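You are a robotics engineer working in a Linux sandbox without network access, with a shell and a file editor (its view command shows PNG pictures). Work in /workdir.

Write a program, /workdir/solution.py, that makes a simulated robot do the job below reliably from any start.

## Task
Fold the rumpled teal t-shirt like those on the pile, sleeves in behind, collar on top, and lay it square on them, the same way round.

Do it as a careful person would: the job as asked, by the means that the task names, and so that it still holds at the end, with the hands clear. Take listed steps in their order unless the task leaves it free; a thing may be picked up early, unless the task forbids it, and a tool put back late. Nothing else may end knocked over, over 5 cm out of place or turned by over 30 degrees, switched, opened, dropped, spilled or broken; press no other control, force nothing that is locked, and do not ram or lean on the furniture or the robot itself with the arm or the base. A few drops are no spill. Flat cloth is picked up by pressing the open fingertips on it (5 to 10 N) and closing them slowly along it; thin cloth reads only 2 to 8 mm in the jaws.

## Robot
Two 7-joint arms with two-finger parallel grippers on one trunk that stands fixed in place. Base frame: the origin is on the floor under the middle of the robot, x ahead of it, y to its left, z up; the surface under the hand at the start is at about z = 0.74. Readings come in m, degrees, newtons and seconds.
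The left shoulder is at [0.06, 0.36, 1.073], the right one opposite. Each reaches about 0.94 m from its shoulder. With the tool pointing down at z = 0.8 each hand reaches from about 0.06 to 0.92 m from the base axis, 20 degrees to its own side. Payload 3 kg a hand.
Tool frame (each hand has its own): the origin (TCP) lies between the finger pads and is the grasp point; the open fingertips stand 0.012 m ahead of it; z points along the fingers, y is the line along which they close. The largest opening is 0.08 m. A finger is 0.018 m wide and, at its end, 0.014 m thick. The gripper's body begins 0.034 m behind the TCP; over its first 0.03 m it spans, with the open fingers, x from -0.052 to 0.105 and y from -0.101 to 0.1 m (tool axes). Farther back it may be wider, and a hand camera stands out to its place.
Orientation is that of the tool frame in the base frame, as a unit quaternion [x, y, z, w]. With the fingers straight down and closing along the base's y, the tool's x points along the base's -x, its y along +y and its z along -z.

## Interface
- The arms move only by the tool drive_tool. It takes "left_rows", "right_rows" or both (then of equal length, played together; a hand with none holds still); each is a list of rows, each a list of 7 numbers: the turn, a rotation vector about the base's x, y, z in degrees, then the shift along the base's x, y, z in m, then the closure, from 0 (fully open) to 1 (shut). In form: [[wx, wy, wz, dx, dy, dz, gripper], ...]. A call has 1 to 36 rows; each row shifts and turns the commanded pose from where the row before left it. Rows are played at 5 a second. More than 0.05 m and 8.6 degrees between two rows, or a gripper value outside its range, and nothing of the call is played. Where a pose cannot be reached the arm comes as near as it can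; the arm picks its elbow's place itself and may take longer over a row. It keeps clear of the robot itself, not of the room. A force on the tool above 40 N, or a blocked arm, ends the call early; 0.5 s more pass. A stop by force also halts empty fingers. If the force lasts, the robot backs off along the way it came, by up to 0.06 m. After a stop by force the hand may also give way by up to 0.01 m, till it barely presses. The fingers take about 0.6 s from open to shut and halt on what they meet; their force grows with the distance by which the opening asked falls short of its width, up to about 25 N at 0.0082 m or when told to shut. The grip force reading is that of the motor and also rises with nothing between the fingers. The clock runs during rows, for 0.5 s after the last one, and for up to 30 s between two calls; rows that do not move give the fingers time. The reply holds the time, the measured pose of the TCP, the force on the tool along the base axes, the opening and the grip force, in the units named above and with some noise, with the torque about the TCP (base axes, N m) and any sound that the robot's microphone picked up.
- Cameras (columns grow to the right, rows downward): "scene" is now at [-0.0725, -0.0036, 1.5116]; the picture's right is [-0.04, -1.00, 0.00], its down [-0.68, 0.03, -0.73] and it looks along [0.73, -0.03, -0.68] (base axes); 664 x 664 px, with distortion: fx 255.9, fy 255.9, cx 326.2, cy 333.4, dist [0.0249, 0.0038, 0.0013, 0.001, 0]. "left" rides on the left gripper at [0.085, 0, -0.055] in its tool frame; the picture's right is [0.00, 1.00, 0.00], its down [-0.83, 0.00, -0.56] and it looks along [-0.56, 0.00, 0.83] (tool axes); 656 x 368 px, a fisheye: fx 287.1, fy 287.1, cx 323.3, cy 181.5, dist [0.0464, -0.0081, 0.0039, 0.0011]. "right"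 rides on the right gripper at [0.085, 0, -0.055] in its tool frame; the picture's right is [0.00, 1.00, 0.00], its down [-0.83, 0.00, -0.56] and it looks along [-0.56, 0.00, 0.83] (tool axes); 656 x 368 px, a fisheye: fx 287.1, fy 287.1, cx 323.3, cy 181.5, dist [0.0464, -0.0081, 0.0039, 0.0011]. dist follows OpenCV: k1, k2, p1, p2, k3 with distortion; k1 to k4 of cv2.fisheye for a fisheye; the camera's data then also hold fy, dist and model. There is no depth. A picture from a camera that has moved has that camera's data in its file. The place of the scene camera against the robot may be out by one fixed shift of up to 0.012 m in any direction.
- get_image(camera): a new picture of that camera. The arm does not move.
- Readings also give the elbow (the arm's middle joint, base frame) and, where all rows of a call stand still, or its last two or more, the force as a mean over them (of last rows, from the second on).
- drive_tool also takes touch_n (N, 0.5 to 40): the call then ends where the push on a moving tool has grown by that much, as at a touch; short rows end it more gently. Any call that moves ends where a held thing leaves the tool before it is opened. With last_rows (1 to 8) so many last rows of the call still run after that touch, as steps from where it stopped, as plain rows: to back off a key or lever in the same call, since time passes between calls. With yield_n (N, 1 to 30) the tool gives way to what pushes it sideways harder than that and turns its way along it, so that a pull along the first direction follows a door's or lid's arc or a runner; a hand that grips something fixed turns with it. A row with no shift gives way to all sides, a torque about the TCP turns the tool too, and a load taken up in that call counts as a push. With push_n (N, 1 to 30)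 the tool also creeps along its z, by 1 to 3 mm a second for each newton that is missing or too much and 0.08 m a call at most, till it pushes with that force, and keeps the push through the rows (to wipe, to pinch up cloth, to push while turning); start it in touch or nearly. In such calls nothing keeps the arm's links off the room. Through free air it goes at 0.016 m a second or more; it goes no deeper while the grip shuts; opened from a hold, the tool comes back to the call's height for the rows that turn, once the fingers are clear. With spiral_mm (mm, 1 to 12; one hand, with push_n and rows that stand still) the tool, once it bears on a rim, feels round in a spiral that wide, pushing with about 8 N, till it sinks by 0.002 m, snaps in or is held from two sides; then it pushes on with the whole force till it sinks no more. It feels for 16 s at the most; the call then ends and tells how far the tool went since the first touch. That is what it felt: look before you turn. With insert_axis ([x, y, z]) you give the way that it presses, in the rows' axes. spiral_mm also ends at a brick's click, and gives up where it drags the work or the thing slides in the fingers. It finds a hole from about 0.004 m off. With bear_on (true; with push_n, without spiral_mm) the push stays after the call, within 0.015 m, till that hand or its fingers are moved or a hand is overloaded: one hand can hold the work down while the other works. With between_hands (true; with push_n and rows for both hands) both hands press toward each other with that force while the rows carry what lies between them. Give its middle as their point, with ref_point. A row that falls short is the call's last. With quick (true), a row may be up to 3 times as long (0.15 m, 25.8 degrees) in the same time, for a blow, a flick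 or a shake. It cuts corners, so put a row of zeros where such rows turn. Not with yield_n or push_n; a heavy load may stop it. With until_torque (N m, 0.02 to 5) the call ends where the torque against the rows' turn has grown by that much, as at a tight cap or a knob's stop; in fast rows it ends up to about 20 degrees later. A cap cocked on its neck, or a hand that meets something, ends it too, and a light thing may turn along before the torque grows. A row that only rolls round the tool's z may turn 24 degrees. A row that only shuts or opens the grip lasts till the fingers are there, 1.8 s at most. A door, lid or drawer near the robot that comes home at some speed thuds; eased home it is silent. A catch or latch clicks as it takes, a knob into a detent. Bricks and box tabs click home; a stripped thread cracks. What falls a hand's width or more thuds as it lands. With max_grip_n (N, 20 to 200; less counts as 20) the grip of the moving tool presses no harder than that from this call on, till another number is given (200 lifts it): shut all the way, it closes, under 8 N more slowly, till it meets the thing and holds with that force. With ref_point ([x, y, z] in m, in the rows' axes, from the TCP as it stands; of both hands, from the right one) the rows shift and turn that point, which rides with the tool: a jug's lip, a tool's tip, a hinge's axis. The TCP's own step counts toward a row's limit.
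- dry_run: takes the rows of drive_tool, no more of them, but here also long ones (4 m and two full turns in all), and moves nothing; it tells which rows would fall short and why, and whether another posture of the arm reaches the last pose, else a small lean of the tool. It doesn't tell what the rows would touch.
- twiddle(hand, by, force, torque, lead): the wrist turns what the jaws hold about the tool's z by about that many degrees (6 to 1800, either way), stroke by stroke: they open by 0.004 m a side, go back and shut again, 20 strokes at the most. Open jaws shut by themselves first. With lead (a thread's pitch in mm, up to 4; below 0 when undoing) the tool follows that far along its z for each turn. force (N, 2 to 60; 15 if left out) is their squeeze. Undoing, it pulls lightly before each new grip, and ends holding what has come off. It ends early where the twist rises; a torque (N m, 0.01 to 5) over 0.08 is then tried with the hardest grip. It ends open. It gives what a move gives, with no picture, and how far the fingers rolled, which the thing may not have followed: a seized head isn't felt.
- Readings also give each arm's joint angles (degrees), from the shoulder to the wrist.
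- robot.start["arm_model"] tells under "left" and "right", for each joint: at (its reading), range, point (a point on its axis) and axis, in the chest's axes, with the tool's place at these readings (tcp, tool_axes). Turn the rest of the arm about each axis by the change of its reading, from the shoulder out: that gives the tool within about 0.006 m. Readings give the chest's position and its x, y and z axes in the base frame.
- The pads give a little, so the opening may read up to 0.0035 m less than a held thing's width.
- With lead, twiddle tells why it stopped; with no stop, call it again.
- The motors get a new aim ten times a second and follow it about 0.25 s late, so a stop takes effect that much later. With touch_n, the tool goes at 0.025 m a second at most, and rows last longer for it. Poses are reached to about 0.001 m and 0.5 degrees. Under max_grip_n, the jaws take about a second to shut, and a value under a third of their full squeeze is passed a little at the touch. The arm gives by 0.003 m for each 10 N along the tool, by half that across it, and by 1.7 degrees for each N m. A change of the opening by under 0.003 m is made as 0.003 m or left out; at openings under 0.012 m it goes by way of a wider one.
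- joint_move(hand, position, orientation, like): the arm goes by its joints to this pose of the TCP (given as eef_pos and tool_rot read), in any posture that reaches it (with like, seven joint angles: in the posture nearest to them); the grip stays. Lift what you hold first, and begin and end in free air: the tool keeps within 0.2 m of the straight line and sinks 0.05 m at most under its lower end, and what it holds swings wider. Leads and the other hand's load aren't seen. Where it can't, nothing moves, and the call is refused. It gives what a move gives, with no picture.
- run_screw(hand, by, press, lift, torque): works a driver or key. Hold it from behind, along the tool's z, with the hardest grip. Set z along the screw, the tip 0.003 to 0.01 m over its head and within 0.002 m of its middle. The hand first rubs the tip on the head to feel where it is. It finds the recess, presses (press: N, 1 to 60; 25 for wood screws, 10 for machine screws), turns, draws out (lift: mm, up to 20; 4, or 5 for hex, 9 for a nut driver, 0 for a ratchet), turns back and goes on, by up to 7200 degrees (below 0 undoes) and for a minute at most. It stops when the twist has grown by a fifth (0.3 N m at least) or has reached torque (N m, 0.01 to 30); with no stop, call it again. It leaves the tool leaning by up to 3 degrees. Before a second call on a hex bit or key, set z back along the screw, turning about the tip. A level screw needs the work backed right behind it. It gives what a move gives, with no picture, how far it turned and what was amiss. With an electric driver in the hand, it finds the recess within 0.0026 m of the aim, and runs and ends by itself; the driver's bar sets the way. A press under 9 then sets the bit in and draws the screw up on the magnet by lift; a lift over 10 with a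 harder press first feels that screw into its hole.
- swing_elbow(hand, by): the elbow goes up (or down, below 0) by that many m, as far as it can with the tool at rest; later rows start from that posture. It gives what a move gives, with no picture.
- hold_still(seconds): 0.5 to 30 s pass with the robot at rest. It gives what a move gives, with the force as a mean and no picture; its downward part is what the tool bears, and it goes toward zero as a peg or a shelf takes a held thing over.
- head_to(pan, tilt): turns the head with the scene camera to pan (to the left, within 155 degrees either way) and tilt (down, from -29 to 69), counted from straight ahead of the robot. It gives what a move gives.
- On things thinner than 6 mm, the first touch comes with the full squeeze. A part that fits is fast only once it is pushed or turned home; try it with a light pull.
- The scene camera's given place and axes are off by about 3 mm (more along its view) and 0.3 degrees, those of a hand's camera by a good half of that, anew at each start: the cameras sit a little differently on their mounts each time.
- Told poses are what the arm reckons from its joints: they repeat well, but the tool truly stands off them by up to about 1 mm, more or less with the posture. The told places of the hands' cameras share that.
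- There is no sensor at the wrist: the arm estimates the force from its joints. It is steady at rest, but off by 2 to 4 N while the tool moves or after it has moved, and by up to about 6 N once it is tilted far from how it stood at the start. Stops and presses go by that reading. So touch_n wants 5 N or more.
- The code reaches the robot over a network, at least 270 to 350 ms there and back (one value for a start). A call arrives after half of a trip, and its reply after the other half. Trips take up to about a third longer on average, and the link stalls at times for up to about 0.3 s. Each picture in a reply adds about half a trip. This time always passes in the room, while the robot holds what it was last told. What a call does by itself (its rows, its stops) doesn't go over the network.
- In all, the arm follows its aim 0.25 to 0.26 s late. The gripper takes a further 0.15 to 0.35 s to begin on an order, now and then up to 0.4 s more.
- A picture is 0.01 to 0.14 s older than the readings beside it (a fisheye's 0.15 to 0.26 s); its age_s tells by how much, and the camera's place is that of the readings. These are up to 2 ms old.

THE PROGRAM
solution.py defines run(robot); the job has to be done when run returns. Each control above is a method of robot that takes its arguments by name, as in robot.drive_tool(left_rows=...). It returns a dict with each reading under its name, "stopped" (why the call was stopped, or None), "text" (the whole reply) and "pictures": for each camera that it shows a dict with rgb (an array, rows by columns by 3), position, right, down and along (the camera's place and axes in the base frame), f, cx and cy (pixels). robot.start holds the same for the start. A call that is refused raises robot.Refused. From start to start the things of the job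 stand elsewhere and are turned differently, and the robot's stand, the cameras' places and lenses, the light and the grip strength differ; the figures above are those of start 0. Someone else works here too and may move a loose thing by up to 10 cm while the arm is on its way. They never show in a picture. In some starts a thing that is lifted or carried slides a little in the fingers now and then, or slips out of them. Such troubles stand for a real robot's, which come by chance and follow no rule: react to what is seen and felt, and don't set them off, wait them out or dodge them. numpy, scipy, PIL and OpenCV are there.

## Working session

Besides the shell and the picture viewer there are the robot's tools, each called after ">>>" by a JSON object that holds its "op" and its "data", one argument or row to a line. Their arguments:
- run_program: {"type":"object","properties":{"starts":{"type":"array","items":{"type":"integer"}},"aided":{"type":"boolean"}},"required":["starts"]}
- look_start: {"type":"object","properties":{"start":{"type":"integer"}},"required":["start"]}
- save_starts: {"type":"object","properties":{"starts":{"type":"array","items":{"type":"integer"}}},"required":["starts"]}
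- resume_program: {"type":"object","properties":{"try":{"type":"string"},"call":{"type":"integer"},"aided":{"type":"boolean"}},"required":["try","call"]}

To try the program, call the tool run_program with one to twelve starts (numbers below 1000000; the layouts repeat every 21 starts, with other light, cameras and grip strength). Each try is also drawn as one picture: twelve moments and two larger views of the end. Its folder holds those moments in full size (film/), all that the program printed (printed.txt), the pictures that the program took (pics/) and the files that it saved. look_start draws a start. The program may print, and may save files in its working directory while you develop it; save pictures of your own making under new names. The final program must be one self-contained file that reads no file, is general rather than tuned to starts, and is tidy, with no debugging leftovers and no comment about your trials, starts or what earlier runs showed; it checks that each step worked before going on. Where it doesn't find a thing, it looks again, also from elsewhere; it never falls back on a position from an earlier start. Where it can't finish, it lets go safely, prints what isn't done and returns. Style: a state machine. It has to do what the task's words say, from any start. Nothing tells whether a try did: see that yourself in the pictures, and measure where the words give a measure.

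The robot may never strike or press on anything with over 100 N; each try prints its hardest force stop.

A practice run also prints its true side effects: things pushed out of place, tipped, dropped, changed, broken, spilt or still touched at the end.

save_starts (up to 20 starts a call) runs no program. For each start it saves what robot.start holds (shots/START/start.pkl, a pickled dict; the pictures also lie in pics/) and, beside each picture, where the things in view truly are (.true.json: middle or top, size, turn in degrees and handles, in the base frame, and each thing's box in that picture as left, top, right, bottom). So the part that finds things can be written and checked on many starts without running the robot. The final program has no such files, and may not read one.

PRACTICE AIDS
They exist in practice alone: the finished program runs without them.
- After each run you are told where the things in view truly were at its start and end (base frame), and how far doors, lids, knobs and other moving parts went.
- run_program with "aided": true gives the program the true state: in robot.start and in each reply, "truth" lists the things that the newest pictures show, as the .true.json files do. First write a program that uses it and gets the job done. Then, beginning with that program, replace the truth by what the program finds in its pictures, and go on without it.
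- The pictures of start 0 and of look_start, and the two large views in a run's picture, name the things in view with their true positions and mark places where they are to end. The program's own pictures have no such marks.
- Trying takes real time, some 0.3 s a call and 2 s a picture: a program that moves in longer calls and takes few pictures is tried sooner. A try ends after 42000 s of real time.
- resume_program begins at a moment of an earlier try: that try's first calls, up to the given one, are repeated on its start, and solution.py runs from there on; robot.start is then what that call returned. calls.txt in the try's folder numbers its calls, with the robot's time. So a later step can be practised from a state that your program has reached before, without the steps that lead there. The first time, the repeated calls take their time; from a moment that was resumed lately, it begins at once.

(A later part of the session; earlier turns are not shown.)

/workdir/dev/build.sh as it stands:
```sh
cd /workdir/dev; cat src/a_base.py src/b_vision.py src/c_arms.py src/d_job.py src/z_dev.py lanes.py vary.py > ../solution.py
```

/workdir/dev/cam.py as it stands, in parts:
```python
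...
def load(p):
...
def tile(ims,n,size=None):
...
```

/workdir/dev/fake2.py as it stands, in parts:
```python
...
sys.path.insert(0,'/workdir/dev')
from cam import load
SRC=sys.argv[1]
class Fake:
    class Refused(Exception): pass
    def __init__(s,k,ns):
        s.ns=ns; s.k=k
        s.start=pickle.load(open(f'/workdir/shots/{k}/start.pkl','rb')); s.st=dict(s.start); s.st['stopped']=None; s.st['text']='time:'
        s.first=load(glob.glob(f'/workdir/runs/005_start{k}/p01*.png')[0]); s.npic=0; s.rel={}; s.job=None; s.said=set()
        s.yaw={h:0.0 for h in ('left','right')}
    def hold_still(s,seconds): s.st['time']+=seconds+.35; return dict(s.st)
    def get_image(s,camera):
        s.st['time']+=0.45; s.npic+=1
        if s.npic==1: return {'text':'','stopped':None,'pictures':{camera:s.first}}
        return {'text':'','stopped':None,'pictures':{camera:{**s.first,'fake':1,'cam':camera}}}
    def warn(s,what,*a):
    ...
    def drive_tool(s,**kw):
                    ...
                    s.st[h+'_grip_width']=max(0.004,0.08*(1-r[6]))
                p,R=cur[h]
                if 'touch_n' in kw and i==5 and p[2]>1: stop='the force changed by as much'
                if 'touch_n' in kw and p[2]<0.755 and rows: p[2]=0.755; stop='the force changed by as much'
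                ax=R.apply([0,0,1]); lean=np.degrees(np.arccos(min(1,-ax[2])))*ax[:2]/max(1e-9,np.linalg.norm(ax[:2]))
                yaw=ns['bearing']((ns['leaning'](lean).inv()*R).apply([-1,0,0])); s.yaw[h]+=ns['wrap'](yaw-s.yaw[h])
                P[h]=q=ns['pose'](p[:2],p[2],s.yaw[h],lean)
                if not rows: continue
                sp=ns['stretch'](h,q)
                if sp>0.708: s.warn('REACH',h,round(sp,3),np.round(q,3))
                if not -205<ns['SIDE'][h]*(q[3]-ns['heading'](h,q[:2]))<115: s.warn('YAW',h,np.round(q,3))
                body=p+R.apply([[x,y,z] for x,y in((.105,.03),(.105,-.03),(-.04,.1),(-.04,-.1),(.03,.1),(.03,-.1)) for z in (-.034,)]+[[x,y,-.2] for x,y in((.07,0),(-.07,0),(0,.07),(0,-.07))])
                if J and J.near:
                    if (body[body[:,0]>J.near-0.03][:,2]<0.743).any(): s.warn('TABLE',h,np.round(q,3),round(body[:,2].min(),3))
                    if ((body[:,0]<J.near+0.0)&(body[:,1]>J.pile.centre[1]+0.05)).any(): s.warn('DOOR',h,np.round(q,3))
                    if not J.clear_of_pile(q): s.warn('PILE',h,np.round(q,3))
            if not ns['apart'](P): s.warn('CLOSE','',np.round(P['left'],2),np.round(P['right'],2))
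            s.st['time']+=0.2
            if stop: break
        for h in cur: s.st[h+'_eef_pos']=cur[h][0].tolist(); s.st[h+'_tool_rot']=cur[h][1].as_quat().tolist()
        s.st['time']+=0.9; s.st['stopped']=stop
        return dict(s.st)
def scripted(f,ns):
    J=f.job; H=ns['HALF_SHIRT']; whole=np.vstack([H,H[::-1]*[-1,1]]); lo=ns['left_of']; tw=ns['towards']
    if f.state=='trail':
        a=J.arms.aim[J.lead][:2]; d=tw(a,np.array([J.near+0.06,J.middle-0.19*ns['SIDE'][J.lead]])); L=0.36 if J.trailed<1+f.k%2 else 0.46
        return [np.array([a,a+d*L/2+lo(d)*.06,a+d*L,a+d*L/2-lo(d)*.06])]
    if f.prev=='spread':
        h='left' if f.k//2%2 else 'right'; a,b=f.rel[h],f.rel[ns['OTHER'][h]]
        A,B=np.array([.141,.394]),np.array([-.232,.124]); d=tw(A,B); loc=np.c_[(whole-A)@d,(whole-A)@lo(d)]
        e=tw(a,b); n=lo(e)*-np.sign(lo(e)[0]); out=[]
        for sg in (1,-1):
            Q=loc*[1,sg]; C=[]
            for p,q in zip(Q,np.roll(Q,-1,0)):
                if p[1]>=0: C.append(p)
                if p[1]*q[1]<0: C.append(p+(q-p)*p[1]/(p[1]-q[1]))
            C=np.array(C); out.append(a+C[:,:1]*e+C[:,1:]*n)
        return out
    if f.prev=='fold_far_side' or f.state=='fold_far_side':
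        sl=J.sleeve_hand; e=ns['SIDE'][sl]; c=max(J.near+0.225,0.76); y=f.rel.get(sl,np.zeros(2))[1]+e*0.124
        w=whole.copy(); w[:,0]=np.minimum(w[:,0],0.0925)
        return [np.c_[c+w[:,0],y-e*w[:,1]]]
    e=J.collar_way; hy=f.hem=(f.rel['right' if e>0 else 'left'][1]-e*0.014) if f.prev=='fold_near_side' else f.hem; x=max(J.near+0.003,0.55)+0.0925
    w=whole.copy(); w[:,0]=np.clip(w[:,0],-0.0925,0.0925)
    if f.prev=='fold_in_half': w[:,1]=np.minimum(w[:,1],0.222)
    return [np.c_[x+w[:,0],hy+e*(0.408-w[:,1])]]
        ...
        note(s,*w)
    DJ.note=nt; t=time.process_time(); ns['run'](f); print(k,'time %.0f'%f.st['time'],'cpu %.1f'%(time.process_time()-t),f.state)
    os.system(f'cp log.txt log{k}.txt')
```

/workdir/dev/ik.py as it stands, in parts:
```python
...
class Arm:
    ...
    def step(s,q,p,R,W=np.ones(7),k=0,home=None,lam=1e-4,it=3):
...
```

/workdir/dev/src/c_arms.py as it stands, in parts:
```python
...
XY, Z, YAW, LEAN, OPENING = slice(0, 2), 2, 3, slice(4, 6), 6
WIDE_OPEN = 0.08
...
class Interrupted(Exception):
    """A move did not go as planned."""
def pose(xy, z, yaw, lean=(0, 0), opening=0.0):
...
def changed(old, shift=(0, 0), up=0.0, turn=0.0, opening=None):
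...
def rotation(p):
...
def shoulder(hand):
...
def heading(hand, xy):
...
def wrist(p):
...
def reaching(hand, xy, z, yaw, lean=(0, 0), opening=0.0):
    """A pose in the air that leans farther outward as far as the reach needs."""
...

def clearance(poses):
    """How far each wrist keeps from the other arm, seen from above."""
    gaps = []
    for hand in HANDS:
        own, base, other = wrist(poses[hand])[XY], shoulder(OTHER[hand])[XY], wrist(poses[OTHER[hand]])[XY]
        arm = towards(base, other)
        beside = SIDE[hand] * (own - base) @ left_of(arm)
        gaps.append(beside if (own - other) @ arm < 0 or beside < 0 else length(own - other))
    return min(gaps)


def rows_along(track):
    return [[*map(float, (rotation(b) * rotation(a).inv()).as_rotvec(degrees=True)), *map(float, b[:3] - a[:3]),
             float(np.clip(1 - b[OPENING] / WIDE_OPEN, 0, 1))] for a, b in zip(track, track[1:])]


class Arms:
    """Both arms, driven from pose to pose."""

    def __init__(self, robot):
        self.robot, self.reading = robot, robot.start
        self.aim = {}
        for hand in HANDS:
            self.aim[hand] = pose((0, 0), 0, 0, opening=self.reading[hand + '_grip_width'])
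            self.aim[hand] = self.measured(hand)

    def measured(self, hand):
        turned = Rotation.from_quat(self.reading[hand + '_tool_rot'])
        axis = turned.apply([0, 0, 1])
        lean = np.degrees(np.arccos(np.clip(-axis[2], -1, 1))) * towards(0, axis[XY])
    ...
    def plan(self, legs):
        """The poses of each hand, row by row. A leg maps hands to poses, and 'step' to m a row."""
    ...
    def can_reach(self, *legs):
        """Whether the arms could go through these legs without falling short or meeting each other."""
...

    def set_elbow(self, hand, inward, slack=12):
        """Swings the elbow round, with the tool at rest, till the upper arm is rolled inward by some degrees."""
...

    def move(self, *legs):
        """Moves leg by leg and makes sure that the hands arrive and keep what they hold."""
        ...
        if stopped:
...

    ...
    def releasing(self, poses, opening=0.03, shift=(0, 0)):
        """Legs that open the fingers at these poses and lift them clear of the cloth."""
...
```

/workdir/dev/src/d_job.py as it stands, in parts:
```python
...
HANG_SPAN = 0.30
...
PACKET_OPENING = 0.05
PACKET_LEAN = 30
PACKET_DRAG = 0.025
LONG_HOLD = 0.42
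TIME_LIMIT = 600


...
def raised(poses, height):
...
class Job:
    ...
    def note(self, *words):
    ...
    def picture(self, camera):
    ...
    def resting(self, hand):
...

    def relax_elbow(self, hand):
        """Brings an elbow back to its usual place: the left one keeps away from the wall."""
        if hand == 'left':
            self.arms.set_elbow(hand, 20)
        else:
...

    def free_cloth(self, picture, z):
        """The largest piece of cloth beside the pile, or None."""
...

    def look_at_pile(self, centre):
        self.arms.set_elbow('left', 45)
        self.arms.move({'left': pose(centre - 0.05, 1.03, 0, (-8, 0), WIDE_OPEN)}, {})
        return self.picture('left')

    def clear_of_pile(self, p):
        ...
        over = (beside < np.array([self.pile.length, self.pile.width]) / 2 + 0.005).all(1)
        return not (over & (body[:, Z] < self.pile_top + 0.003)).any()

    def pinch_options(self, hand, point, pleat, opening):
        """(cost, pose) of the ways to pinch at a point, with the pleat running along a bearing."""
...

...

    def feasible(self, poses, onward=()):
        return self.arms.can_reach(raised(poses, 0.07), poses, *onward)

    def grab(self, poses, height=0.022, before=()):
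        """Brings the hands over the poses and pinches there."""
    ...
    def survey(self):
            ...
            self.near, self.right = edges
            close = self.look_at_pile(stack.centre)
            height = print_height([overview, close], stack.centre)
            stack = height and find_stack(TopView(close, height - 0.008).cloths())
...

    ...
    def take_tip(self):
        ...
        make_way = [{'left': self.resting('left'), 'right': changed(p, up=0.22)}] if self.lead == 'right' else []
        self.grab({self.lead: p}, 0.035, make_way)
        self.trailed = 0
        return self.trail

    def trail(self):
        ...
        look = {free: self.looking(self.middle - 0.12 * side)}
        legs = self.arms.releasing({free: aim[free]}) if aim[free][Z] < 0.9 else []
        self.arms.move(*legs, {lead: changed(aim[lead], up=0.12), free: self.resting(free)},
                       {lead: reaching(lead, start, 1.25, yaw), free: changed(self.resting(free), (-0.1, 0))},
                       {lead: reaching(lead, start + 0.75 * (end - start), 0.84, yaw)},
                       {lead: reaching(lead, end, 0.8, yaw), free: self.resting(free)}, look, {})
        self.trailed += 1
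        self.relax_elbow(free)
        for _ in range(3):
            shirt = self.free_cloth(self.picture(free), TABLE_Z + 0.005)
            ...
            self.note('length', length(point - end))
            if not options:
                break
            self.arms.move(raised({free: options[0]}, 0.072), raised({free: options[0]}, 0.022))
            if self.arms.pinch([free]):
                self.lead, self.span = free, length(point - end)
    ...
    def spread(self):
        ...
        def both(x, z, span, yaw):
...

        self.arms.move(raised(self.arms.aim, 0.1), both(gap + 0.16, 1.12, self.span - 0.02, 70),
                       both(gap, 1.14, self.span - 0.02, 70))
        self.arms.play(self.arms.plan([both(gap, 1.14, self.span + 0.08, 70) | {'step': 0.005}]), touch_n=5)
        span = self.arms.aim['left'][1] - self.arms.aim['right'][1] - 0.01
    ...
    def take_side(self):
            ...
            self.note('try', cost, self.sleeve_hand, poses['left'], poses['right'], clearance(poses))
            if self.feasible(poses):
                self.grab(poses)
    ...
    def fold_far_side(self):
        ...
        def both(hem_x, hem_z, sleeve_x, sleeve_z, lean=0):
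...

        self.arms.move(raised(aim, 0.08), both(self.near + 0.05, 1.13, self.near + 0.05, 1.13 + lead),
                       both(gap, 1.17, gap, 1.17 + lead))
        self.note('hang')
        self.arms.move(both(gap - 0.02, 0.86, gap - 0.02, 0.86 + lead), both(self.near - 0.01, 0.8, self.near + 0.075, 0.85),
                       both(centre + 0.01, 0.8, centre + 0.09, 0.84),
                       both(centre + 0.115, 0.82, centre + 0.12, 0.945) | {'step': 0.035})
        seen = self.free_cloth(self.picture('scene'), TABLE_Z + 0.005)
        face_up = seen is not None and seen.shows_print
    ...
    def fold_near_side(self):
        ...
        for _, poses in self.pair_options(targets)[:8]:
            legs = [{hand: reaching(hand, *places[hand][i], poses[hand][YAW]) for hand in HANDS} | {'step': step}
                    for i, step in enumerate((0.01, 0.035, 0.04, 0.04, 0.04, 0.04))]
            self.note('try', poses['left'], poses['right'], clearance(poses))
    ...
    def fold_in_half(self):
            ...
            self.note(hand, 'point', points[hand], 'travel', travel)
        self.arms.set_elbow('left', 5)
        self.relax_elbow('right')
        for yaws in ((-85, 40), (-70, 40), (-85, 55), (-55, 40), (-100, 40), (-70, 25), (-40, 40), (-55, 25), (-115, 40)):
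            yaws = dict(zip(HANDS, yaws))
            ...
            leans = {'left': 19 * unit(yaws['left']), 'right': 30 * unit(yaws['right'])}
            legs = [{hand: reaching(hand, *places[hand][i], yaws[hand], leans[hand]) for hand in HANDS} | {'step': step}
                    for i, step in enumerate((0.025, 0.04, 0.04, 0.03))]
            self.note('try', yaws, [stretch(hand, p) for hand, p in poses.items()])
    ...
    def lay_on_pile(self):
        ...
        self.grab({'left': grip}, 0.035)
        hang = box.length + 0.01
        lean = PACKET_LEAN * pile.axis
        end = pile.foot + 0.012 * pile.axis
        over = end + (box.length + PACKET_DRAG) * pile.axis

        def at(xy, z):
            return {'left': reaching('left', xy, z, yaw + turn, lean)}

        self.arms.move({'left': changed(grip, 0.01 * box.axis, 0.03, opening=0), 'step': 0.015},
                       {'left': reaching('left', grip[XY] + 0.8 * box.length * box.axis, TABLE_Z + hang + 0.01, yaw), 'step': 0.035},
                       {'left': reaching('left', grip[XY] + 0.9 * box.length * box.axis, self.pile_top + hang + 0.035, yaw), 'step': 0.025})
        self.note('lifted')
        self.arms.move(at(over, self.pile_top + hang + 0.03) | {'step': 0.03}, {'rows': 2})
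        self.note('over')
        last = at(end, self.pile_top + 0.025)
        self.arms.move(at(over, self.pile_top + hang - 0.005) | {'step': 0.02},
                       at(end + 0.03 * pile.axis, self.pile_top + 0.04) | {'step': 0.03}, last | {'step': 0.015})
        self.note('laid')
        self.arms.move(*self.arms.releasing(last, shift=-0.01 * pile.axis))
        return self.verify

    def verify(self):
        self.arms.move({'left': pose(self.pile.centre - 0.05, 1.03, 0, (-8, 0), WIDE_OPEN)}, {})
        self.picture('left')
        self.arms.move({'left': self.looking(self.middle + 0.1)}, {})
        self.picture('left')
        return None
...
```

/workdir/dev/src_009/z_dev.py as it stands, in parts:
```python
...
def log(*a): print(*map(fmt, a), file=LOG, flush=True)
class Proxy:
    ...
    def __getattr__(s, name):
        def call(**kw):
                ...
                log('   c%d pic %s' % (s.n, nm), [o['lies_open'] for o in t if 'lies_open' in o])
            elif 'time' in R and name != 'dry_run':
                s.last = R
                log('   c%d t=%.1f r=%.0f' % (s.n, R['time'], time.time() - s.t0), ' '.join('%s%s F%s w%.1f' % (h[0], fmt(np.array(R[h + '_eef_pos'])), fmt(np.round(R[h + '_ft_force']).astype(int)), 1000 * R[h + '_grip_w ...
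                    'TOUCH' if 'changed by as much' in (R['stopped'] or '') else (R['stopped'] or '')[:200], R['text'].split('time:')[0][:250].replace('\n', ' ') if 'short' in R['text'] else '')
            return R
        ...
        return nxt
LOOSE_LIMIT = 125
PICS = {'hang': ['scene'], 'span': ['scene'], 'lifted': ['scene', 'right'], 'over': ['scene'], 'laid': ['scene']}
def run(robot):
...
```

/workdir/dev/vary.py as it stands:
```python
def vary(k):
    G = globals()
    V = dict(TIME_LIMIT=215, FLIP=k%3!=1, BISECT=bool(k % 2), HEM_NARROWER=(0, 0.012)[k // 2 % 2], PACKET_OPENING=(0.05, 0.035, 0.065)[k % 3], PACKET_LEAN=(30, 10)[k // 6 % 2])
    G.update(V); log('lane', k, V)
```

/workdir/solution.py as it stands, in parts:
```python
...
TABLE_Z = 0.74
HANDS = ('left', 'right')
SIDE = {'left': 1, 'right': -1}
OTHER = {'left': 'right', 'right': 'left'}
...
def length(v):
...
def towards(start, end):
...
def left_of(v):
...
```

```bash
cd /workdir/dev; python3 - <<'E'
s=open('fake2.py').read()
s=s.replace("from cam import load\n","from cam import load\nfrom ik import Arm\nARM={h:Arm(h) for h in('left','right')}\n")
s=s.replace("    def hold_still(","""    def dry_run(s,**kw):
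        s.st['time']+=.35; ok=True; ns=s.ns; Q={h:np.radians(s.st[h+'_joint angles']) for h in ARM}
        cur={h:[np.array(s.st[h+'_eef_pos']),Rot.from_quat(s.st[h+'_tool_rot'])] for h in ARM}
        for h in ARM:
            rows=kw.get(h+'_rows') or []; assert len(rows)<=36 and sum(np.linalg.norm(r[3:6]) for r in rows)<4 and sum(np.linalg.norm(r[:3]) for r in rows)<720
            for r in rows:
                cur[h][0]=cur[h][0]+r[3:6]; cur[h][1]=Rot.from_rotvec(r[:3],degrees=True)*cur[h][1]
                Q[h]=ARM[h].step(Q[h],cur[h][0],cur[h][1].as_matrix(),it=8)
                if np.linalg.norm(ARM[h].fk(Q[h])[0]-cur[h][0])>0.004: ok=False
        return {'text':'every row is in reach' if ok else 'short','stopped':None}
    def joint_move(s,hand,position,orientation,like):
        q=ARM[hand].step(np.radians(like),np.array(position),Rot.from_quat(orientation).as_matrix(),it=30)
        s.st[hand+'_joint angles']=np.degrees(q).tolist(); s.st[hand+'_elbow']=ARM[hand].fk(q)[2][3].tolist(); s.st['time']+=2; s.st['stopped']=None
        return dict(s.st)
    def hold_still(""")
s=s.replace("        if s.npic==1: return {'text':'','stopped':None,'pictures':{camera:s.first}}\n","""        if s.state=='survey':
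            if s.st['left_eef_pos'][1]<0.3: return {'text':'','stopped':None,'pictures':{camera:s.first}}
            return {'text':'','stopped':None,'pictures':{camera:load(glob.glob(f'/workdir/runs/005_start{s.k}/p0[23]_tip_left.png')[0])}}
        if s.job.stage=='loose' and s.prev=='survey': return {'text':'','stopped':None,'pictures':{camera:s.first}}
""")
s=s.replace("                sp=ns['stretch'](h,q)\n","""                jq=ARM[h].step(np.radians(s.st[h+'_joint angles']),p,R.as_matrix()); s.st[h+'_joint angles']=np.degrees(jq).tolist(); x,_,JP,_=ARM[h].fk(jq); s.st[h+'_elbow']=JP[3].tolist()
                if np.linalg.norm(x-p)>0.006: s.warn('IK',h,np.round(q,3),np.round(np.degrees(jq)),round(np.linalg.norm(x-p),3))
                if h=='left' and J and J.pile is not None:
                    py=J.pile.centre[1]; px=J.pile.centre[0]; seg=JP[3]+np.linspace(0,1,12)[:,None]*(JP[5]-JP[3]); near=seg[np.abs(seg[:,0]-(px-0.373))<0.09]
                    if len(near): s.gap[s.state]=min(s.gap.get(s.state,9),py+0.04-near[:,1].max())
                sp=ns['stretch'](h,q)
""")
s=s.replace("s.said=set()","s.said=set(); s.gap={}")
s=s.replace("if not ns['apart'](P): s.warn('CLOSE','',","if ns['clearance'](P)<0.16: s.warn('CLOSE','',round(ns['clearance'](P),3),")
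s=s.replace("if J and J.near:","if J and J.pile is not None:")
s=s.replace("np.array([.141,.394]),np.array([-.232,.124])","np.array([.142,.42]),np.array([-.233,.122])").replace("0.408","0.434").replace("np.minimum(w[:,1],0.222)","np.minimum(w[:,1],0.226)").replace("max(J.near+0.003,0.55)","max(J.near-0.005,0.53)")
s=s.replace("'cpu %.1f'%(time.process_time()-t),f.state)","'cpu %.1f'%(time.process_time()-t),f.state,{k:round(v,3) for k,v in f.gap.items() if v<0.2})")
open('fake2.py','w').write(s)
s=open('src/z_dev.py').read()
s=s.replace("""for h in HANDS),
                    'TOUCH'""","""for h in HANDS), 'q3 %.0f %.0f ey %.2f' % (R['left_joint angles'][2], R['right_joint angles'][2], R['left_elbow'][1]), name[:5] if name != 'drive_tool' else '',
                    'TOUCH'""")
s=s.replace("""            elif 'time' in R and name != 'dry_run':""","""            elif name == 'dry_run':
                if 'every row is in reach' not in R['text']: log('dry c%d' % s.n, R['text'][:220])
            elif 'time' in R:""")
s=s.replace("LOOSE_LIMIT = 125","LOOSE_LIMIT = 150").replace("'span': ['scene'], 'lifted': ['scene', 'right'],","'halved': ['scene'], 'lifted': ['scene'],")
open('src/z_dev.py','w').write(s)
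open('vary.py','w').write('''def vary(k):
    G = globals()
    V = dict(TIME_LIMIT=235, HANG_SPAN=(0.295, 0.305, 0.315)[k % 3], PACKET_OPENING=(0.05, 0.035, 0.065)[k // 3 % 3], PACKET_LEAN=(30, 10)[k % 2])
    G.update(V); log('lane', k, V)
''')
E
sh build.sh; python3 fake2.py /workdir/solution.py 0 1 2 3 4 5 6 7 8 9 10 2>&1 | cut -c1-220
```

```text
   0 fold_in_half CLOSE  -0.005 [ 7.300e-01 -1.000e-02  8.500e-01 -8.500e+01  1.660e+00 -1.893e+01
  0.000e+00] [ 5.800e-01 -1.000e-02  8.500e-01  4.000e+01  2.298e+01  1.928e+01
  0.000e+00]
   0 inspect CLOSE  -0.062 [  0.73   0.24   0.87 -77.91   0.91 -17.47   0.  ] [ 0.58  0.21  0.86 41.32 21.21 17.8   0.  ]
0 time 180 cpu 4.8 verify {'inspect': np.float64(0.165), 'fold_in_half': np.float64(0.145), 'lay_on_pile': np.float64(0.144), 'verify': np.float64(0.142)}
   1 fold_in_half CLOSE  -0.002 [ 7.000e-01 -5.000e-02  8.600e-01 -8.500e+01  1.660e+00 -1.893e+01
  0.000e+00] [ 0.55 -0.05  0.86 40.   22.98 19.28  0.  ]
   1 inspect CLOSE  -0.066 [  0.69   0.22   0.87 -77.91   0.91 -17.47   0.  ] [ 0.54  0.19  0.86 41.32 21.21 17.8   0.  ]
1 time 173 cpu 4.3 verify {'take_tip': np.float64(0.179), 'trail': np.float64(0.17), 'lay_on_pile': np.float64(0.174), 'verify': np.float64(0.173)}
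2 time 178 cpu 4.2 choose {'inspect': np.float64(0.168), 'take_tip': np.float64(0.14), 'trail': np.float64(0.134), 'spread': np.float64(0.156)}
3 time 191 cpu 4.0 choose {'trail': np.float64(0.181)}
   4 fold_in_half CLOSE  -0.002 [ 7.000e-01 -5.000e-02  8.600e-01 -8.500e+01  1.660e+00 -1.893e+01
  0.000e+00] [ 0.55 -0.05  0.86 40.   22.98 19.28  0.  ]
   4 inspect CLOSE  -0.065 [  0.69   0.22   0.87 -77.91   0.91 -17.47   0.  ] [ 0.54  0.19  0.86 41.32 21.21 17.8   0.  ]
4 time 154 cpu 3.9 verify {'take_tip': np.float64(0.18), 'trail': np.float64(0.171), 'lay_on_pile': np.float64(0.161), 'verify': np.float64(0.157)}
5 time 190 cpu 4.8 choose {'inspect': np.float64(0.198), 'take_tip': np.float64(0.153), 'trail': np.float64(0.148)}
   6 fold_in_half CLOSE  -0.008 [ 7.200e-01  1.900e-01  8.700e-01 -7.083e+01  5.000e-02 -1.577e+01
  0.000e+00] [ 0.57  0.12  0.86 41.67 12.13 10.18  0.  ]
6 time 184 cpu 4.3 verify {'lay_on_pile': np.float64(0.117), 'verify': np.float64(0.13)}
   7 fold_in_half CLOSE  -0.018 [ 7.300e-01  1.700e-01  8.700e-01 -7.083e+01  5.000e-02 -1.577e+01
  0.000e+00] [ 0.58  0.11  0.86 41.67 12.13 10.18  0.  ]
7 time 175 cpu 4.2 verify {'inspect': np.float64(0.174), 'take_tip': np.float64(0.155), 'trail': np.float64(0.149), 'spread': np.float64(0.17), 'fold_far_side': np.float64(0.199), 'fold_in_half': np.float64(0.133), 'lay_
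8 time 178 cpu 4.3 choose {'inspect': np.float64(0.167), 'take_tip': np.float64(0.127), 'trail': np.float64(0.118), 'spread': np.float64(0.149)}
9 time 193 cpu 4.7 choose {'inspect': np.float64(0.168), 'take_tip': np.float64(0.133), 'trail': np.float64(0.128), 'spread': np.float64(0.16)}
   10 fold_in_half CLOSE  -0.017 [ 7.200e-01  1.700e-01  8.700e-01 -7.083e+01  5.000e-02 -1.577e+01
  0.000e+00] [ 0.58  0.11  0.86 41.67 12.13 10.18  0.  ]
10 time 154 cpu 4.0 verify {'inspect': np.float64(0.171), 'take_tip': np.float64(0.155), 'trail': np.float64(0.148), 'spread': np.float64(0.167), 'fold_far_side': np.float64(0.195), 'fold_in_half': np.float64(0.133), 'la
```

```bash
cd /workdir/dev; python3 - <<'E'
s=open('fake2.py').read()
a=s.index("                    py=J.pile"); b=s.index("                sp=ns['stretch']")
s=s[:a]+"""                    py=J.pile.centre[1]; hx=J.pile.centre[0]+0.011-0.373; e=JP[3]; seg=e+np.linspace(0,1,24)[:,None]*(JP[5]-e); near=seg[np.abs(seg[:,0]-hx)<0.03]
                    m=min(py+0.10-0.13-e[1], np.hypot(max(0,abs(e[0]-hx)-0.065),max(0,py+0.04-0.13-e[1]))+min(0,py+0.04-0.13-e[1])*(abs(e[0]-hx)<0.065), py+0.04-0.09-near[:,1].max(initial=-1))
                    if m<s.gap.get(s.state,(9,))[0]: s.gap[s.state]=(round(float(m),3),np.round(e[:2],2).tolist(),np.round(p,2).tolist(),round(np.degrees(jq[2])))
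"""+s[b:]
s=s.replace("{k:round(v,3) for k,v in f.gap.items() if v<0.2})","''.join('\\n      %s %s'%(k,v) for k,v in f.gap.items() if v[0]<0.035))")
s=s.replace("if ns['clearance'](P)<0.16:","if ns['clearance'](P)<0.16 and 'fold_in_half' not in (s.state,s.prev):")
open('fake2.py','w').write(s)
E
python3 fake2.py /workdir/solution.py 0 2 6 7 8 9 2>&1 | cut -c1-220; grep -v '^   c' /tmp/fk/log2.txt | grep -vE '^state (choose|inspect)' | cut -c1-200 | head -30
```

```text
0 time 180 cpu 5.1 verify 
      fold_in_half (0.025, [0.34, 0.38], [0.73, 0.26, 0.79], 16)
2 time 178 cpu 5.3 choose 
      take_tip (0.017, [0.09, 0.39], [0.5, 0.28, 1.0], -29)
      trail (-0.037, [-0.01, 0.45], [0.4, 0.28, 1.0], -23)
      spread (-0.033, [0.0, 0.44], [0.44, 0.26, 1.14], -20)
6 time 184 cpu 5.0 verify 
      lay_on_pile (0.03, [0.29, 0.46], [0.67, 0.54, 0.81], 21)
7 time 175 cpu 4.0 verify 
      trail (-0.006, [0.04, 0.41], [0.45, 0.29, 1.0], -24)
      spread (0.009, [0.04, 0.4], [0.49, 0.26, 1.14], -15)
      fold_far_side (-0.054, [0.09, 0.46], [0.47, 0.17, 1.17], -42)
      fold_in_half (0.009, [0.36, 0.34], [0.73, 0.2, 0.76], 13)
      lay_on_pile (0.003, [0.36, 0.35], [0.94, 0.44, 1.01], -25)
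      verify (0.027, [0.27, 0.31], [0.68, 0.43, 0.88], -31)
8 time 178 cpu 4.6 choose 
      take_tip (-0.005, [0.09, 0.41], [0.5, 0.28, 1.0], -41)
      trail (-0.071, [0.01, 0.47], [0.4, 0.28, 1.0], -32)
      spread (-0.042, [0.0, 0.44], [0.44, 0.26, 1.14], -21)
9 time 193 cpu 4.7 choose 
      take_tip (0.005, [0.09, 0.4], [0.5, 0.28, 1.0], -36)
      trail (-0.057, [0.0, 0.46], [0.4, 0.28, 1.0], -29)
      spread (-0.016, [-0.01, 0.42], [0.44, 0.26, 1.14], -14)
lane 2 {'TIME_LIMIT': 235, 'HANG_SPAN': 0.315, 'PACKET_OPENING': 0.05, 'PACKET_LEAN': 30}
state survey
pile [0.743,0.438] 0.9156 [0.181,0.188] 0.2393 print [0.729,0.443] 0.7743 mat [0.524,-0.322]
stage loose area 0.03595 print False
sides ()
state take_tip
state trail
length 0.4404
state spread
span 0.4404 0.4704
stage spread area 0.1055 print False
sides (([0.527,0.136] [0.828,0.26]))
state take_side
state take_tip
state trail
length 0.4403
state spread
span 0.4403 0.4703
stage spread area 0.1055 print False
sides (([0.527,0.136] [0.828,0.26]))
state take_side
state take_tip
state trail
length 0.4403
state spread
span 0.4403 0.4703
stage spread area 0.1055 print False
sides (([0.527,0.136] [0.828,0.26]))
state take_side
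state take_tip
```

```bash
cd /workdir/dev; python3 - <<'E'
s=open('src/c_arms.py').read()
old=s[s.index('def clearance('):s.index('def rows_along(')]
new='''def clearance(poses):
    """How far each wrist keeps from the other arm, seen from above; 0 where the arms cross."""
    gaps, beyond = [], []
    for hand in HANDS:
        own, base, other = wrist(poses[hand])[XY], shoulder(OTHER[hand])[XY], wrist(poses[OTHER[hand]])[XY]
        arm = towards(base, other)
        beside = SIDE[hand] * (own - base) @ left_of(arm)
        gaps.append(abs(beside) if (own - other) @ arm < 0 else length(own - other))
        beyond.append(beside < 0)
    return 0.0 if all(beyond) else min(gaps)


'''
open('src/c_arms.py','w').write(s.replace(old,new))
s=open('src/d_job.py').read()
s=s.replace("self.arms.set_elbow(hand, 20)","self.arms.set_elbow(hand, INWARD, slack=6)").replace("TIME_LIMIT = 600","TIME_LIMIT = 600\nINWARD = 10")
open('src/d_job.py','w').write(s)
E
for i in 5 12; do sed -i "s/^INWARD = .*/INWARD = $i/" src/d_job.py; sh build.sh; echo INW $i; python3 fake2.py /workdir/solution.py 2 7 8 9 10 2>&1 | cut -c1-220; done
```

```text
INW 5
   2 lay_on_pile DOOR left [  0.625   0.436   0.812 -88.484  29.996   0.479   0.   ]
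2 time 154 cpu 3.8 verify 
      trail (0.0, [-0.02, 0.41], [0.4, 0.28, 1.0], -11)
      spread (0.02, [-0.02, 0.39], [0.44, 0.26, 1.14], -2)
      fold_far_side (-0.022, [0.01, 0.43], [0.42, 0.18, 1.17], -14)
      fold_in_half (0.004, [0.33, 0.34], [0.7, 0.2, 0.8], 13)
      lay_on_pile (-0.056, [0.28, 0.46], [0.63, 0.44, 0.81], 39)
      verify (0.034, [0.23, 0.32], [0.64, 0.42, 0.91], -32)
7 time 173 cpu 4.0 verify 
      trail (0.025, [0.38, 0.32], [0.85, 0.27, 0.8], -1)
      spread (0.023, [0.36, 0.33], [0.85, 0.27, 0.9], -1)
      fold_far_side (-0.003, [0.06, 0.41], [0.47, 0.17, 1.17], -21)
      fold_in_half (0.015, [0.36, 0.34], [0.73, 0.2, 0.75], 10)
      lay_on_pile (0.003, [0.36, 0.35], [0.94, 0.44, 1.01], -25)
      verify (0.027, [0.27, 0.31], [0.68, 0.43, 0.88], -32)
   8 fold_in_half PILE left [  0.698   0.23    0.788 -85.      1.656 -18.928   0.   ]
8 time 155 cpu 3.7 verify 
      inspect (0.019, [0.3, 0.36], [0.69, 0.22, 0.87], 16)
      take_tip (0.031, [0.08, 0.37], [0.5, 0.28, 1.0], -14)
      trail (-0.005, [-0.01, 0.41], [0.4, 0.28, 1.0], -10)
      spread (0.014, [-0.02, 0.39], [0.44, 0.26, 1.14], -3)
      fold_far_side (0.022, [-0.02, 0.38], [0.42, 0.18, 1.17], 5)
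      fold_in_half (-0.031, [0.33, 0.37], [0.7, 0.24, 0.79], 18)
9 time 201 cpu 4.8 verify 
      inspect (0.023, [0.3, 0.34], [0.69, 0.21, 0.87], 11)
      take_tip (0.034, [0.08, 0.37], [0.5, 0.28, 1.0], -14)
      trail (-0.002, [-0.01, 0.41], [0.4, 0.28, 1.0], -11)
      spread (0.026, [0.33, 0.32], [0.79, 0.26, 0.93], -2)
      fold_far_side (0.017, [-0.01, 0.39], [0.42, 0.17, 1.17], 2)
      fold_in_half (-0.008, [0.33, 0.35], [0.7, 0.23, 0.79], 13)
      lay_on_pile (0.033, [0.36, 0.31], [0.89, 0.44, 1.02], -52)
10 time 154 cpu 4.3 verify 
      trail (0.023, [0.03, 0.38], [0.45, 0.28, 1.0], -9)
      fold_far_side (-0.012, [0.06, 0.42], [0.47, 0.17, 1.17], -24)
      fold_in_half (0.007, [0.36, 0.35], [0.73, 0.2, 0.75], 13)
      lay_on_pile (-0.012, [0.31, 0.42], [0.67, 0.44, 0.81], 23)
      verify (0.032, [0.27, 0.34], [0.68, 0.43, 0.88], -13)
INW 12
   2 lay_on_pile DOOR left [  0.625   0.436   0.812 -88.484  29.996   0.479   0.   ]
2 time 154 cpu 4.0 verify 
      take_tip (0.028, [0.08, 0.38], [0.5, 0.28, 1.0], -21)
      trail (-0.017, [-0.01, 0.43], [0.4, 0.28, 1.0], -17)
      spread (-0.0, [-0.01, 0.41], [0.44, 0.26, 1.14], -9)
      fold_far_side (-0.041, [0.03, 0.45], [0.42, 0.18, 1.17], -21)
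      fold_in_half (0.025, [0.31, 0.32], [0.7, 0.2, 0.83], 5)
      lay_on_pile (-0.057, [0.28, 0.47], [0.63, 0.44, 0.81], 39)
7 time 175 cpu 4.0 verify 
      trail (0.011, [0.03, 0.4], [0.45, 0.29, 1.0], -16)
      spread (0.028, [0.03, 0.38], [0.49, 0.26, 1.14], -6)
      fold_far_side (-0.023, [0.07, 0.43], [0.47, 0.17, 1.17], -30)
      fold_in_half (0.008, [0.36, 0.35], [0.73, 0.2, 0.75], 13)
      lay_on_pile (0.003, [0.36, 0.35], [0.94, 0.44, 1.01], -25)
      verify (0.027, [0.27, 0.31], [0.68, 0.43, 0.88], -31)
   8 fold_in_half PILE left [  0.698   0.23    0.788 -85.      1.656 -18.928   0.   ]
8 time 157 cpu 3.6 verify 
      inspect (0.019, [0.3, 0.36], [0.69, 0.22, 0.87], 16)
      take_tip (0.023, [0.08, 0.38], [0.5, 0.28, 1.0], -21)
      trail (-0.022, [-0.01, 0.42], [0.4, 0.28, 1.0], -16)
      spread (-0.006, [-0.01, 0.41], [0.44, 0.26, 1.14], -9)
      fold_far_side (0.001, [-0.01, 0.4], [0.42, 0.18, 1.17], -2)
      fold_in_half (-0.031, [0.33, 0.37], [0.7, 0.24, 0.79], 18)
9 time 203 cpu 4.6 verify 
      inspect (0.02, [0.3, 0.36], [0.69, 0.21, 0.87], 16)
      take_tip (0.026, [0.08, 0.38], [0.5, 0.28, 1.0], -21)
      trail (-0.019, [-0.01, 0.43], [0.4, 0.28, 1.0], -17)
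      spread (0.008, [-0.01, 0.4], [0.44, 0.26, 1.14], -6)
      fold_far_side (-0.008, [0.01, 0.41], [0.42, 0.17, 1.17], -7)
      fold_in_half (-0.024, [0.32, 0.37], [0.7, 0.23, 0.82], 18)
      lay_on_pile (0.033, [0.36, 0.31], [0.89, 0.44, 1.02], -52)
10 time 154 cpu 3.8 verify 
      trail (0.009, [0.03, 0.4], [0.45, 0.28, 1.0], -16)
      spread (0.021, [0.03, 0.39], [0.49, 0.26, 1.14], -9)
      fold_far_side (-0.014, [0.06, 0.42], [0.47, 0.17, 1.17], -25)
      fold_in_half (0.025, [0.35, 0.32], [0.73, 0.2, 0.76], 7)
      lay_on_pile (-0.012, [0.31, 0.42], [0.67, 0.44, 0.81], 23)
      verify (0.032, [0.27, 0.33], [0.68, 0.43, 0.88], -14)
```

```bash
cd /workdir/dev; python3 - <<'E'
s=open('src/c_arms.py').read()
s=s.replace('''class Arms:
    """Both arms, driven from pose to pose."""

    def __init__(self, robot):
        self.robot, self.reading = robot, robot.start
''','''class Linkage:
    """The joints of one arm, to foresee where its elbow will go."""

    def __init__(self, model, chest):
        self.rest, self.limits = np.radians(model['at']), np.radians(model['range']).T
        self.points, self.axes = np.add(model['point'], chest), np.array(model['axis'])
        self.tcp, self.tool = np.add(model['tcp'], chest), Rotation.from_matrix(np.transpose(model['tool_axes']))

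    def approach(self, postures, p):
        """One least step of each posture toward a pose, with the elbows and the misses before it."""
        turn, shift = Rotation.identity(len(postures)), np.zeros((len(postures), 3))
        points, axes = [], []
        for point, axis, angles in zip(self.points, self.axes, (postures - self.rest).T):
            points.append(turn.apply(point) + shift)
            axes.append(turn.apply(axis))
            step = Rotation.from_rotvec(axes[-1] * angles[:, None])
            turn, shift = step * turn, step.apply(shift - points[-1]) + points[-1]
        tcp = turn.apply(self.tcp) + shift
        effects = np.stack([np.hstack([np.cross(a, tcp - q), 0.3 * a]) for a, q in zip(axes, points)], -1)
        error = np.hstack([p[:3] - tcp, 0.3 * (rotation(p) * (turn * self.tool).inv()).as_rotvec()])
        weights = np.linalg.solve(effects @ effects.transpose(0, 2, 1) + 1e-4 * np.eye(6), error[..., None])
        postures = np.clip(postures + (effects * weights).sum(1), *self.limits)
        return postures, points[3], np.linalg.norm(error, axis=1)

    def follow(self, postures, track):
        """For each posture: the elbow's places along a track, and the worst miss."""
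        elbows, misses = [], []
        for p in track:
            postures, elbow, miss = self.approach(self.approach(postures, p)[0], p)
            elbows.append(elbow)
            misses.append(miss)
        return np.array(elbows), np.max(misses, 0)


class Arms:
    """Both arms, driven from pose to pose."""

    def __init__(self, robot):
        self.robot, self.reading = robot, robot.start
        self.links = {hand: Linkage(robot.start['arm_model'][hand], robot.start['chest position']) for hand in HANDS}
        self.elbow_limit = {'left': 0.39, 'right': 0.55}
''')
a=s.index('    def set_elbow('); b=s.index('    def move(')
s=s[:a]+'''    def arrange_elbows(self, *legs):
        """Swings the elbows, with the tools at rest in free air, so that they stay tucked in along these legs."""
        for hand, track in self.plan(legs).items():
            aim, inward = self.aim[hand], np.arange(-20, 71, 10)
            postures = np.tile(self.reading[hand + '_joint angles'], (len(inward) + 1, 1)).astype(float)
            postures[1:, [0, 2, 4]] = np.outer(inward, [0.65, -1, 0.6]) - [SIDE[hand] * heading(hand, aim[XY]), 0, 0]
            postures = np.radians(postures)
            for _ in range(8):
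                postures = self.links[hand].approach(postures, aim)[0]
            elbows, misses = self.links[hand].follow(postures, track)
            spread = (SIDE[hand] * elbows[..., 1] + np.clip(0.5 * (elbows[..., 0] - 0.15), 0, 0.06)).max(0)
            costs = 100 * np.maximum(spread - self.elbow_limit[hand], 0) + 30 * misses + np.abs(postures[:, 2])
            best = np.argmin(costs)
            if costs[best] < costs[0] - 0.5 and aim[Z] > TABLE_Z + 0.08:
                self.reading = self.robot.joint_move(hand=hand, position=aim[:3].tolist(),
                                                     orientation=rotation(aim).as_quat().tolist(),
                                                     like=np.degrees(postures[best]).tolist())
                if self.reading['stopped']:
                    self.aim[hand] = self.measured(hand)
                    raise Interrupted(self.reading['stopped'])

'''+s[b:]
open('src/c_arms.py','w').write(s)

s=open('src/d_job.py').read()
def rep(a,b):
    global s
    assert s.count(a)==1,(s.count(a),a); s=s.replace(a,b)
s=s.replace("\nINWARD = 12","")
a=s.index('    def relax_elbow('); b=s.index('    def free_cloth('); s=s[:a]+s[b:]
rep('''        self.arms.set_elbow('left', 45)
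        self.arms.move({'left': pose(centre - 0.05, 1.03, 0, (-8, 0), WIDE_OPEN)}, {})
''','''        look = {'left': pose(centre - 0.05, 1.03, 0, (-8, 0), WIDE_OPEN)}
        self.arms.arrange_elbows(look)
        self.arms.move(look, {})
''')
rep('''    def feasible(self, poses, onward=()):
        return self.arms.can_reach(raised(poses, 0.07), poses, *onward)
''','''    def get_ready(self, poses, onward=(), before=()):
        """Sets the elbows for a pinch and what follows it, and tells whether all of that is in reach."""
        legs = [*before, raised(poses, 0.07), poses, *onward]
        self.arms.arrange_elbows(*legs)
        return self.arms.can_reach(*legs)
''')
s=s.replace("self.feasible(","self.get_ready(")
rep('''            close = self.look_at_pile(stack.centre)
''','''            self.arms.elbow_limit['left'] = stack.centre[1] - 0.055
            close = self.look_at_pile(stack.centre)
''')
rep('''        for hand in HANDS:
            self.relax_elbow(hand)
''','')
rep('''        self.grab({self.lead: p}, 0.035, make_way)
''','''        self.arms.arrange_elbows(*make_way, {self.lead: p})
        self.grab({self.lead: p}, 0.035, make_way)
''')
rep('''        legs = self.arms.releasing({free: aim[free]}) if aim[free][Z] < 0.9 else []
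        self.arms.move(*legs, {lead: changed(aim[lead], up=0.12), free: self.resting(free)},
                       {lead: reaching(lead, start, 1.25, yaw), free: changed(self.resting(free), (-0.1, 0))},
                       {lead: reaching(lead, start + 0.75 * (end - start), 0.84, yaw)},
                       {lead: reaching(lead, end, 0.8, yaw), free: self.resting(free)}, look, {})
        self.trailed += 1
        self.relax_elbow(free)
''','''        release = self.arms.releasing({free: aim[free]}) if aim[free][Z] < 0.9 else [{}]
        self.arms.move(*release[:-1], release[-1] | {lead: changed(aim[lead], up=0.09), 'step': 0.04})
        legs = [{lead: changed(aim[lead], up=0.1), free: self.resting(free)},
                {lead: reaching(lead, start, 1.25, yaw), free: changed(self.resting(free), (-0.08, 0))},
                {lead: reaching(lead, start + 0.75 * (end - start), 0.84, yaw)},
                {lead: reaching(lead, end, 0.8, yaw), free: self.resting(free)}, look, {}]
        self.arms.arrange_elbows(*legs)
        self.arms.move(*legs)
        self.trailed += 1
''')
rep('''            if not options:
                break
            self.arms.move(raised({free: options[0]}, 0.072), raised({free: options[0]}, 0.022))
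''','''            poses = next(({free: p} for p in options[:4] if self.get_ready({free: p})), None)
            if poses is None:
                break
            self.arms.move(raised(poses, 0.072), raised(poses, 0.022))
''')
rep('''        self.arms.move(raised(self.arms.aim, 0.1), both(gap + 0.16, 1.12, self.span - 0.02, 70),
                       both(gap, 1.14, self.span - 0.02, 70))
''','''        self.arms.move(raised(self.arms.aim, 0.1))
        legs = [both(gap + 0.16, 1.12, self.span - 0.02, 70), both(gap, 1.14, self.span - 0.02, 70)]
        self.arms.arrange_elbows(*legs, both(gap, 0.8, self.span + 0.04, 70), both(far, 0.785, self.span + 0.04, 40))
        self.arms.move(*legs)
''')
rep('''        self.arms.move(raised(aim, 0.08), both(self.near + 0.05, 1.13, self.near + 0.05, 1.13 + lead),
                       both(gap, 1.17, gap, 1.17 + lead))
        self.note('hang')
        self.arms.move(both(gap - 0.02, 0.86, gap - 0.02, 0.86 + lead), both(self.near - 0.01, 0.8, self.near + 0.075, 0.85),
                       both(centre + 0.01, 0.8, centre + 0.09, 0.84),
                       both(centre + 0.115, 0.82, centre + 0.12, 0.945) | {'step': 0.035})
''','''        hang = [both(self.near + 0.05, 1.13, self.near + 0.05, 1.13 + lead), both(gap, 1.17, gap, 1.17 + lead)]
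        draw = [both(gap - 0.02, 0.86, gap - 0.02, 0.86 + lead), both(self.near - 0.01, 0.8, self.near + 0.075, 0.85),
                both(centre + 0.01, 0.8, centre + 0.09, 0.84),
                both(centre + 0.115, 0.82, centre + 0.12, 0.945) | {'step': 0.035}]
        self.arms.move(raised(aim, 0.08))
        self.arms.arrange_elbows(*hang, *draw)
        self.arms.move(*hang)
        self.note('hang')
        self.arms.move(*draw)
''')
rep('''        self.arms.set_elbow('left', 5)
        self.relax_elbow('right')
''','')
a=s.index("        self.arms.set_elbow('left', 45)"); b=s.index("    def verify(")
s=s[:a]+'''        hang = box.length + 0.01
        end = pile.foot + 0.012 * pile.axis
        over = end + (box.length + PACKET_DRAG) * pile.axis

        def at(xy, z, lean, step):
            return {'left': reaching('left', xy, z, yaw + turn, lean * pile.axis), 'step': step}

        lift = [{'left': changed(grip, 0.01 * box.axis, 0.03, opening=0), 'step': 0.015},
                {'left': reaching('left', grip[XY] + 0.8 * box.length * box.axis, TABLE_Z + hang + 0.01, yaw), 'step': 0.035},
                {'left': reaching('left', grip[XY] + 0.9 * box.length * box.axis, self.pile_top + hang + 0.035, yaw), 'step': 0.025}]
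        carry = [at(over, self.pile_top + hang + 0.03, PACKET_LEAN, 0.03), {'rows': 2}]
        lay = [at(over, self.pile_top + hang - 0.005, PACKET_LEAN, 0.02),
               at(end + 0.03 * pile.axis, self.pile_top + 0.04, PACKET_LEAN, 0.03),
               at(end, self.pile_top + 0.025, PACKET_LEAN, 0.015)]
        self.note('ready', self.get_ready({'left': grip}, lift + carry + lay), yaw, turn)
        self.grab({'left': grip}, 0.035)
        self.arms.move(*lift)
        self.note('lifted')
        self.arms.move(*carry)
        self.note('over')
        self.arms.move(*lay)
        self.note('laid')
        self.arms.move(*self.arms.releasing({'left': lay[-1]['left']}, shift=-0.01 * pile.axis))
        return self.verify

'''+s[b:]
rep('''        self.arms.move({'left': pose(self.pile.centre - 0.05, 1.03, 0, (-8, 0), WIDE_OPEN)}, {})
        self.picture('left')
''','''        self.look_at_pile(self.pile.centre)
''')
open('src/d_job.py','w').write(s)
s=open('fake2.py').read()
s=s.replace("s.st['time']+=2;","s.st['time']+=2; s.swings.append((s.state,hand[0],round(np.degrees(q[2]))));").replace("s.gap={}","s.gap={}; s.swings=[]").replace("f.state,''.join","f.state,f.swings,''.join")
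open('fake2.py','w').write(s)
E
python3 -c "
import pickle; d=pickle.load(open('/workdir/shots/0/start.pkl','rb')); print([k for k in d])"; sh build.sh; python3 fake2.py /workdir/solution.py 0 1 2 3 7 8 9 10 2>&1 | cut -c1-260; grep -l Traceback /tmp/fk/log*.txt
```

```text
['stopped', 'text', 'time', 'left_eef_pos', 'left_tool_rot', 'left_ft_force', 'left_torque', 'left_grip_width', 'left_grasp_force', 'left_joint angles', 'left_elbow', 'right_eef_pos', 'right_tool_rot', 'right_ft_force', 'right_torque', 'right_grip_width', 'right_grasp_force', 'right_joint angles', 'right_elbow', 'chest position', 'chest axes', 'head pan, tilt', 'pictures', 'arm_model']
0 time 179 cpu 5.9 verify [('survey', 'l', 1), ('lay_on_pile', 'l', -29)] 
1 time 171 cpu 5.7 verify [('fold_near_side', 'l', 1)] 
   2 lay_on_pile DOOR left [  0.625   0.436   0.812 -88.484  29.996   0.479   0.   ]
2 time 163 cpu 5.1 verify [('survey', 'l', -18), ('trail', 'l', -1), ('spread', 'l', 1), ('fold_far_side', 'l', -1), ('fold_near_side', 'l', 1), ('fold_in_half', 'l', -9), ('lay_on_pile', 'l', -62)] 
      take_tip (0.023, [0.08, 0.39], [0.5, 0.28, 1.0], -25)
      spread (0.025, [-0.02, 0.38], [0.44, 0.26, 1.14], -1)
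      fold_far_side (0.018, [-0.01, 0.39], [0.42, 0.18, 1.17], 1)
      fold_in_half (0.019, [0.31, 0.33], [0.7, 0.2, 0.83], 8)
3 time 201 cpu 6.7 verify [('spread', 'l', 3), ('fold_in_half', 'r', 1)] 
7 time 186 cpu 5.5 verify [('survey', 'l', -19), ('trail', 'l', 0), ('trail', 'l', 1), ('fold_far_side', 'l', 2), ('fold_near_side', 'l', -8), ('fold_near_side', 'r', 0), ('fold_in_half', 'l', -19), ('lay_on_pile', 'l', -61)] 
      trail (0.027, [0.38, 0.32], [0.85, 0.27, 0.8], -2)
      spread (0.025, [0.36, 0.32], [0.85, 0.27, 0.9], -2)
      lay_on_pile (0.027, [0.37, 0.32], [0.94, 0.44, 1.05], -47)
   8 fold_in_half PILE left [  0.698   0.23    0.788 -85.      1.656 -18.928   0.   ]
8 time 160 cpu 5.5 verify [('survey', 'l', -19), ('trail', 'l', -1), ('spread', 'l', 1), ('fold_far_side', 'l', 1), ('fold_in_half', 'l', -29), ('lay_on_pile', 'l', -29)] 
      take_tip (0.018, [0.09, 0.38], [0.5, 0.28, 1.0], -25)
      trail (0.031, [0.0, 0.37], [0.42, 0.28, 1.0], 1)
      spread (0.02, [-0.02, 0.38], [0.44, 0.26, 1.14], -1)
      fold_far_side (0.032, [-0.02, 0.37], [0.42, 0.18, 1.17], 9)
      fold_in_half (0.033, [0.31, 0.31], [0.7, 0.24, 0.82], -5)
      lay_on_pile (0.032, [0.3, 0.32], [0.67, 0.43, 0.82], -15)
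      verify (0.027, [0.22, 0.32], [0.66, 0.41, 0.94], -36)
9 time 207 cpu 6.9 verify [('survey', 'l', -19), ('trail', 'l', -1), ('trail', 'l', 1), ('fold_far_side', 'l', -1), ('lay_on_pile', 'l', -29)] 
      take_tip (0.021, [0.08, 0.38], [0.5, 0.28, 1.0], -25)
      trail (0.027, [0.37, 0.32], [0.82, 0.27, 0.8], -2)
      spread (0.025, [0.36, 0.32], [0.82, 0.27, 0.9], -2)
      fold_far_side (0.018, [-0.01, 0.39], [0.42, 0.17, 1.17], 3)
      fold_in_half (0.028, [0.31, 0.32], [0.7, 0.23, 0.82], 0)
      lay_on_pile (0.022, [0.36, 0.32], [0.89, 0.44, 1.02], -43)
10 time 163 cpu 5.6 verify [('survey', 'l', -19), ('trail', 'l', 0), ('spread', 'l', 1), ('fold_far_side', 'l', 2), ('fold_near_side', 'l', -8), ('fold_in_half', 'l', -19), ('lay_on_pile', 'l', -61)] 
      lay_on_pile (0.024, [0.37, 0.32], [0.94, 0.44, 1.01], -45)
```

```bash
cd /workdir/dev; python3 - <<'E'
s=open('src/d_job.py').read()
def rep(a,b):
    global s
    assert s.count(a)==1,(s.count(a),a); s=s.replace(a,b)
rep('''    def pinch_options(''','''    def above_pile(self, p):
        while not self.clear_of_pile(p):
            p = changed(p, up=0.004)
        return p

    def pinch_options(''')
rep('''            legs = [{hand: reaching(hand, *places[hand][i], yaws[hand], leans[hand]) for hand in HANDS} | {'step': step}
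                    for i, step in enumerate((0.025, 0.04, 0.04, 0.03))]''','''            legs = [{hand: self.above_pile(reaching(hand, *places[hand][i], yaws[hand], leans[hand])) for hand in HANDS}
                    | {'step': step} for i, step in enumerate((0.025, 0.04, 0.04, 0.03))]''')
rep('''            legs = [{hand: reaching(hand, *places[hand][i], poses[hand][YAW]) for hand in HANDS} | {'step': step}
                    for i, step''','''            legs = [{hand: self.above_pile(reaching(hand, *places[hand][i], poses[hand][YAW])) for hand in HANDS}
                    | {'step': step} for i, step''')
s=s.replace("top + 0.003)).any()","top + 0.006)).any()")
open('src/d_job.py','w').write(s)
E
sed -i 's/PACKET_LEAN=(30, 10)\[k % 2\]/PACKET_LEAN=(10, 25)[k % 2], LOOSE_LIMIT=0/' vary.py; sh build.sh
```

```text
(no output)
```

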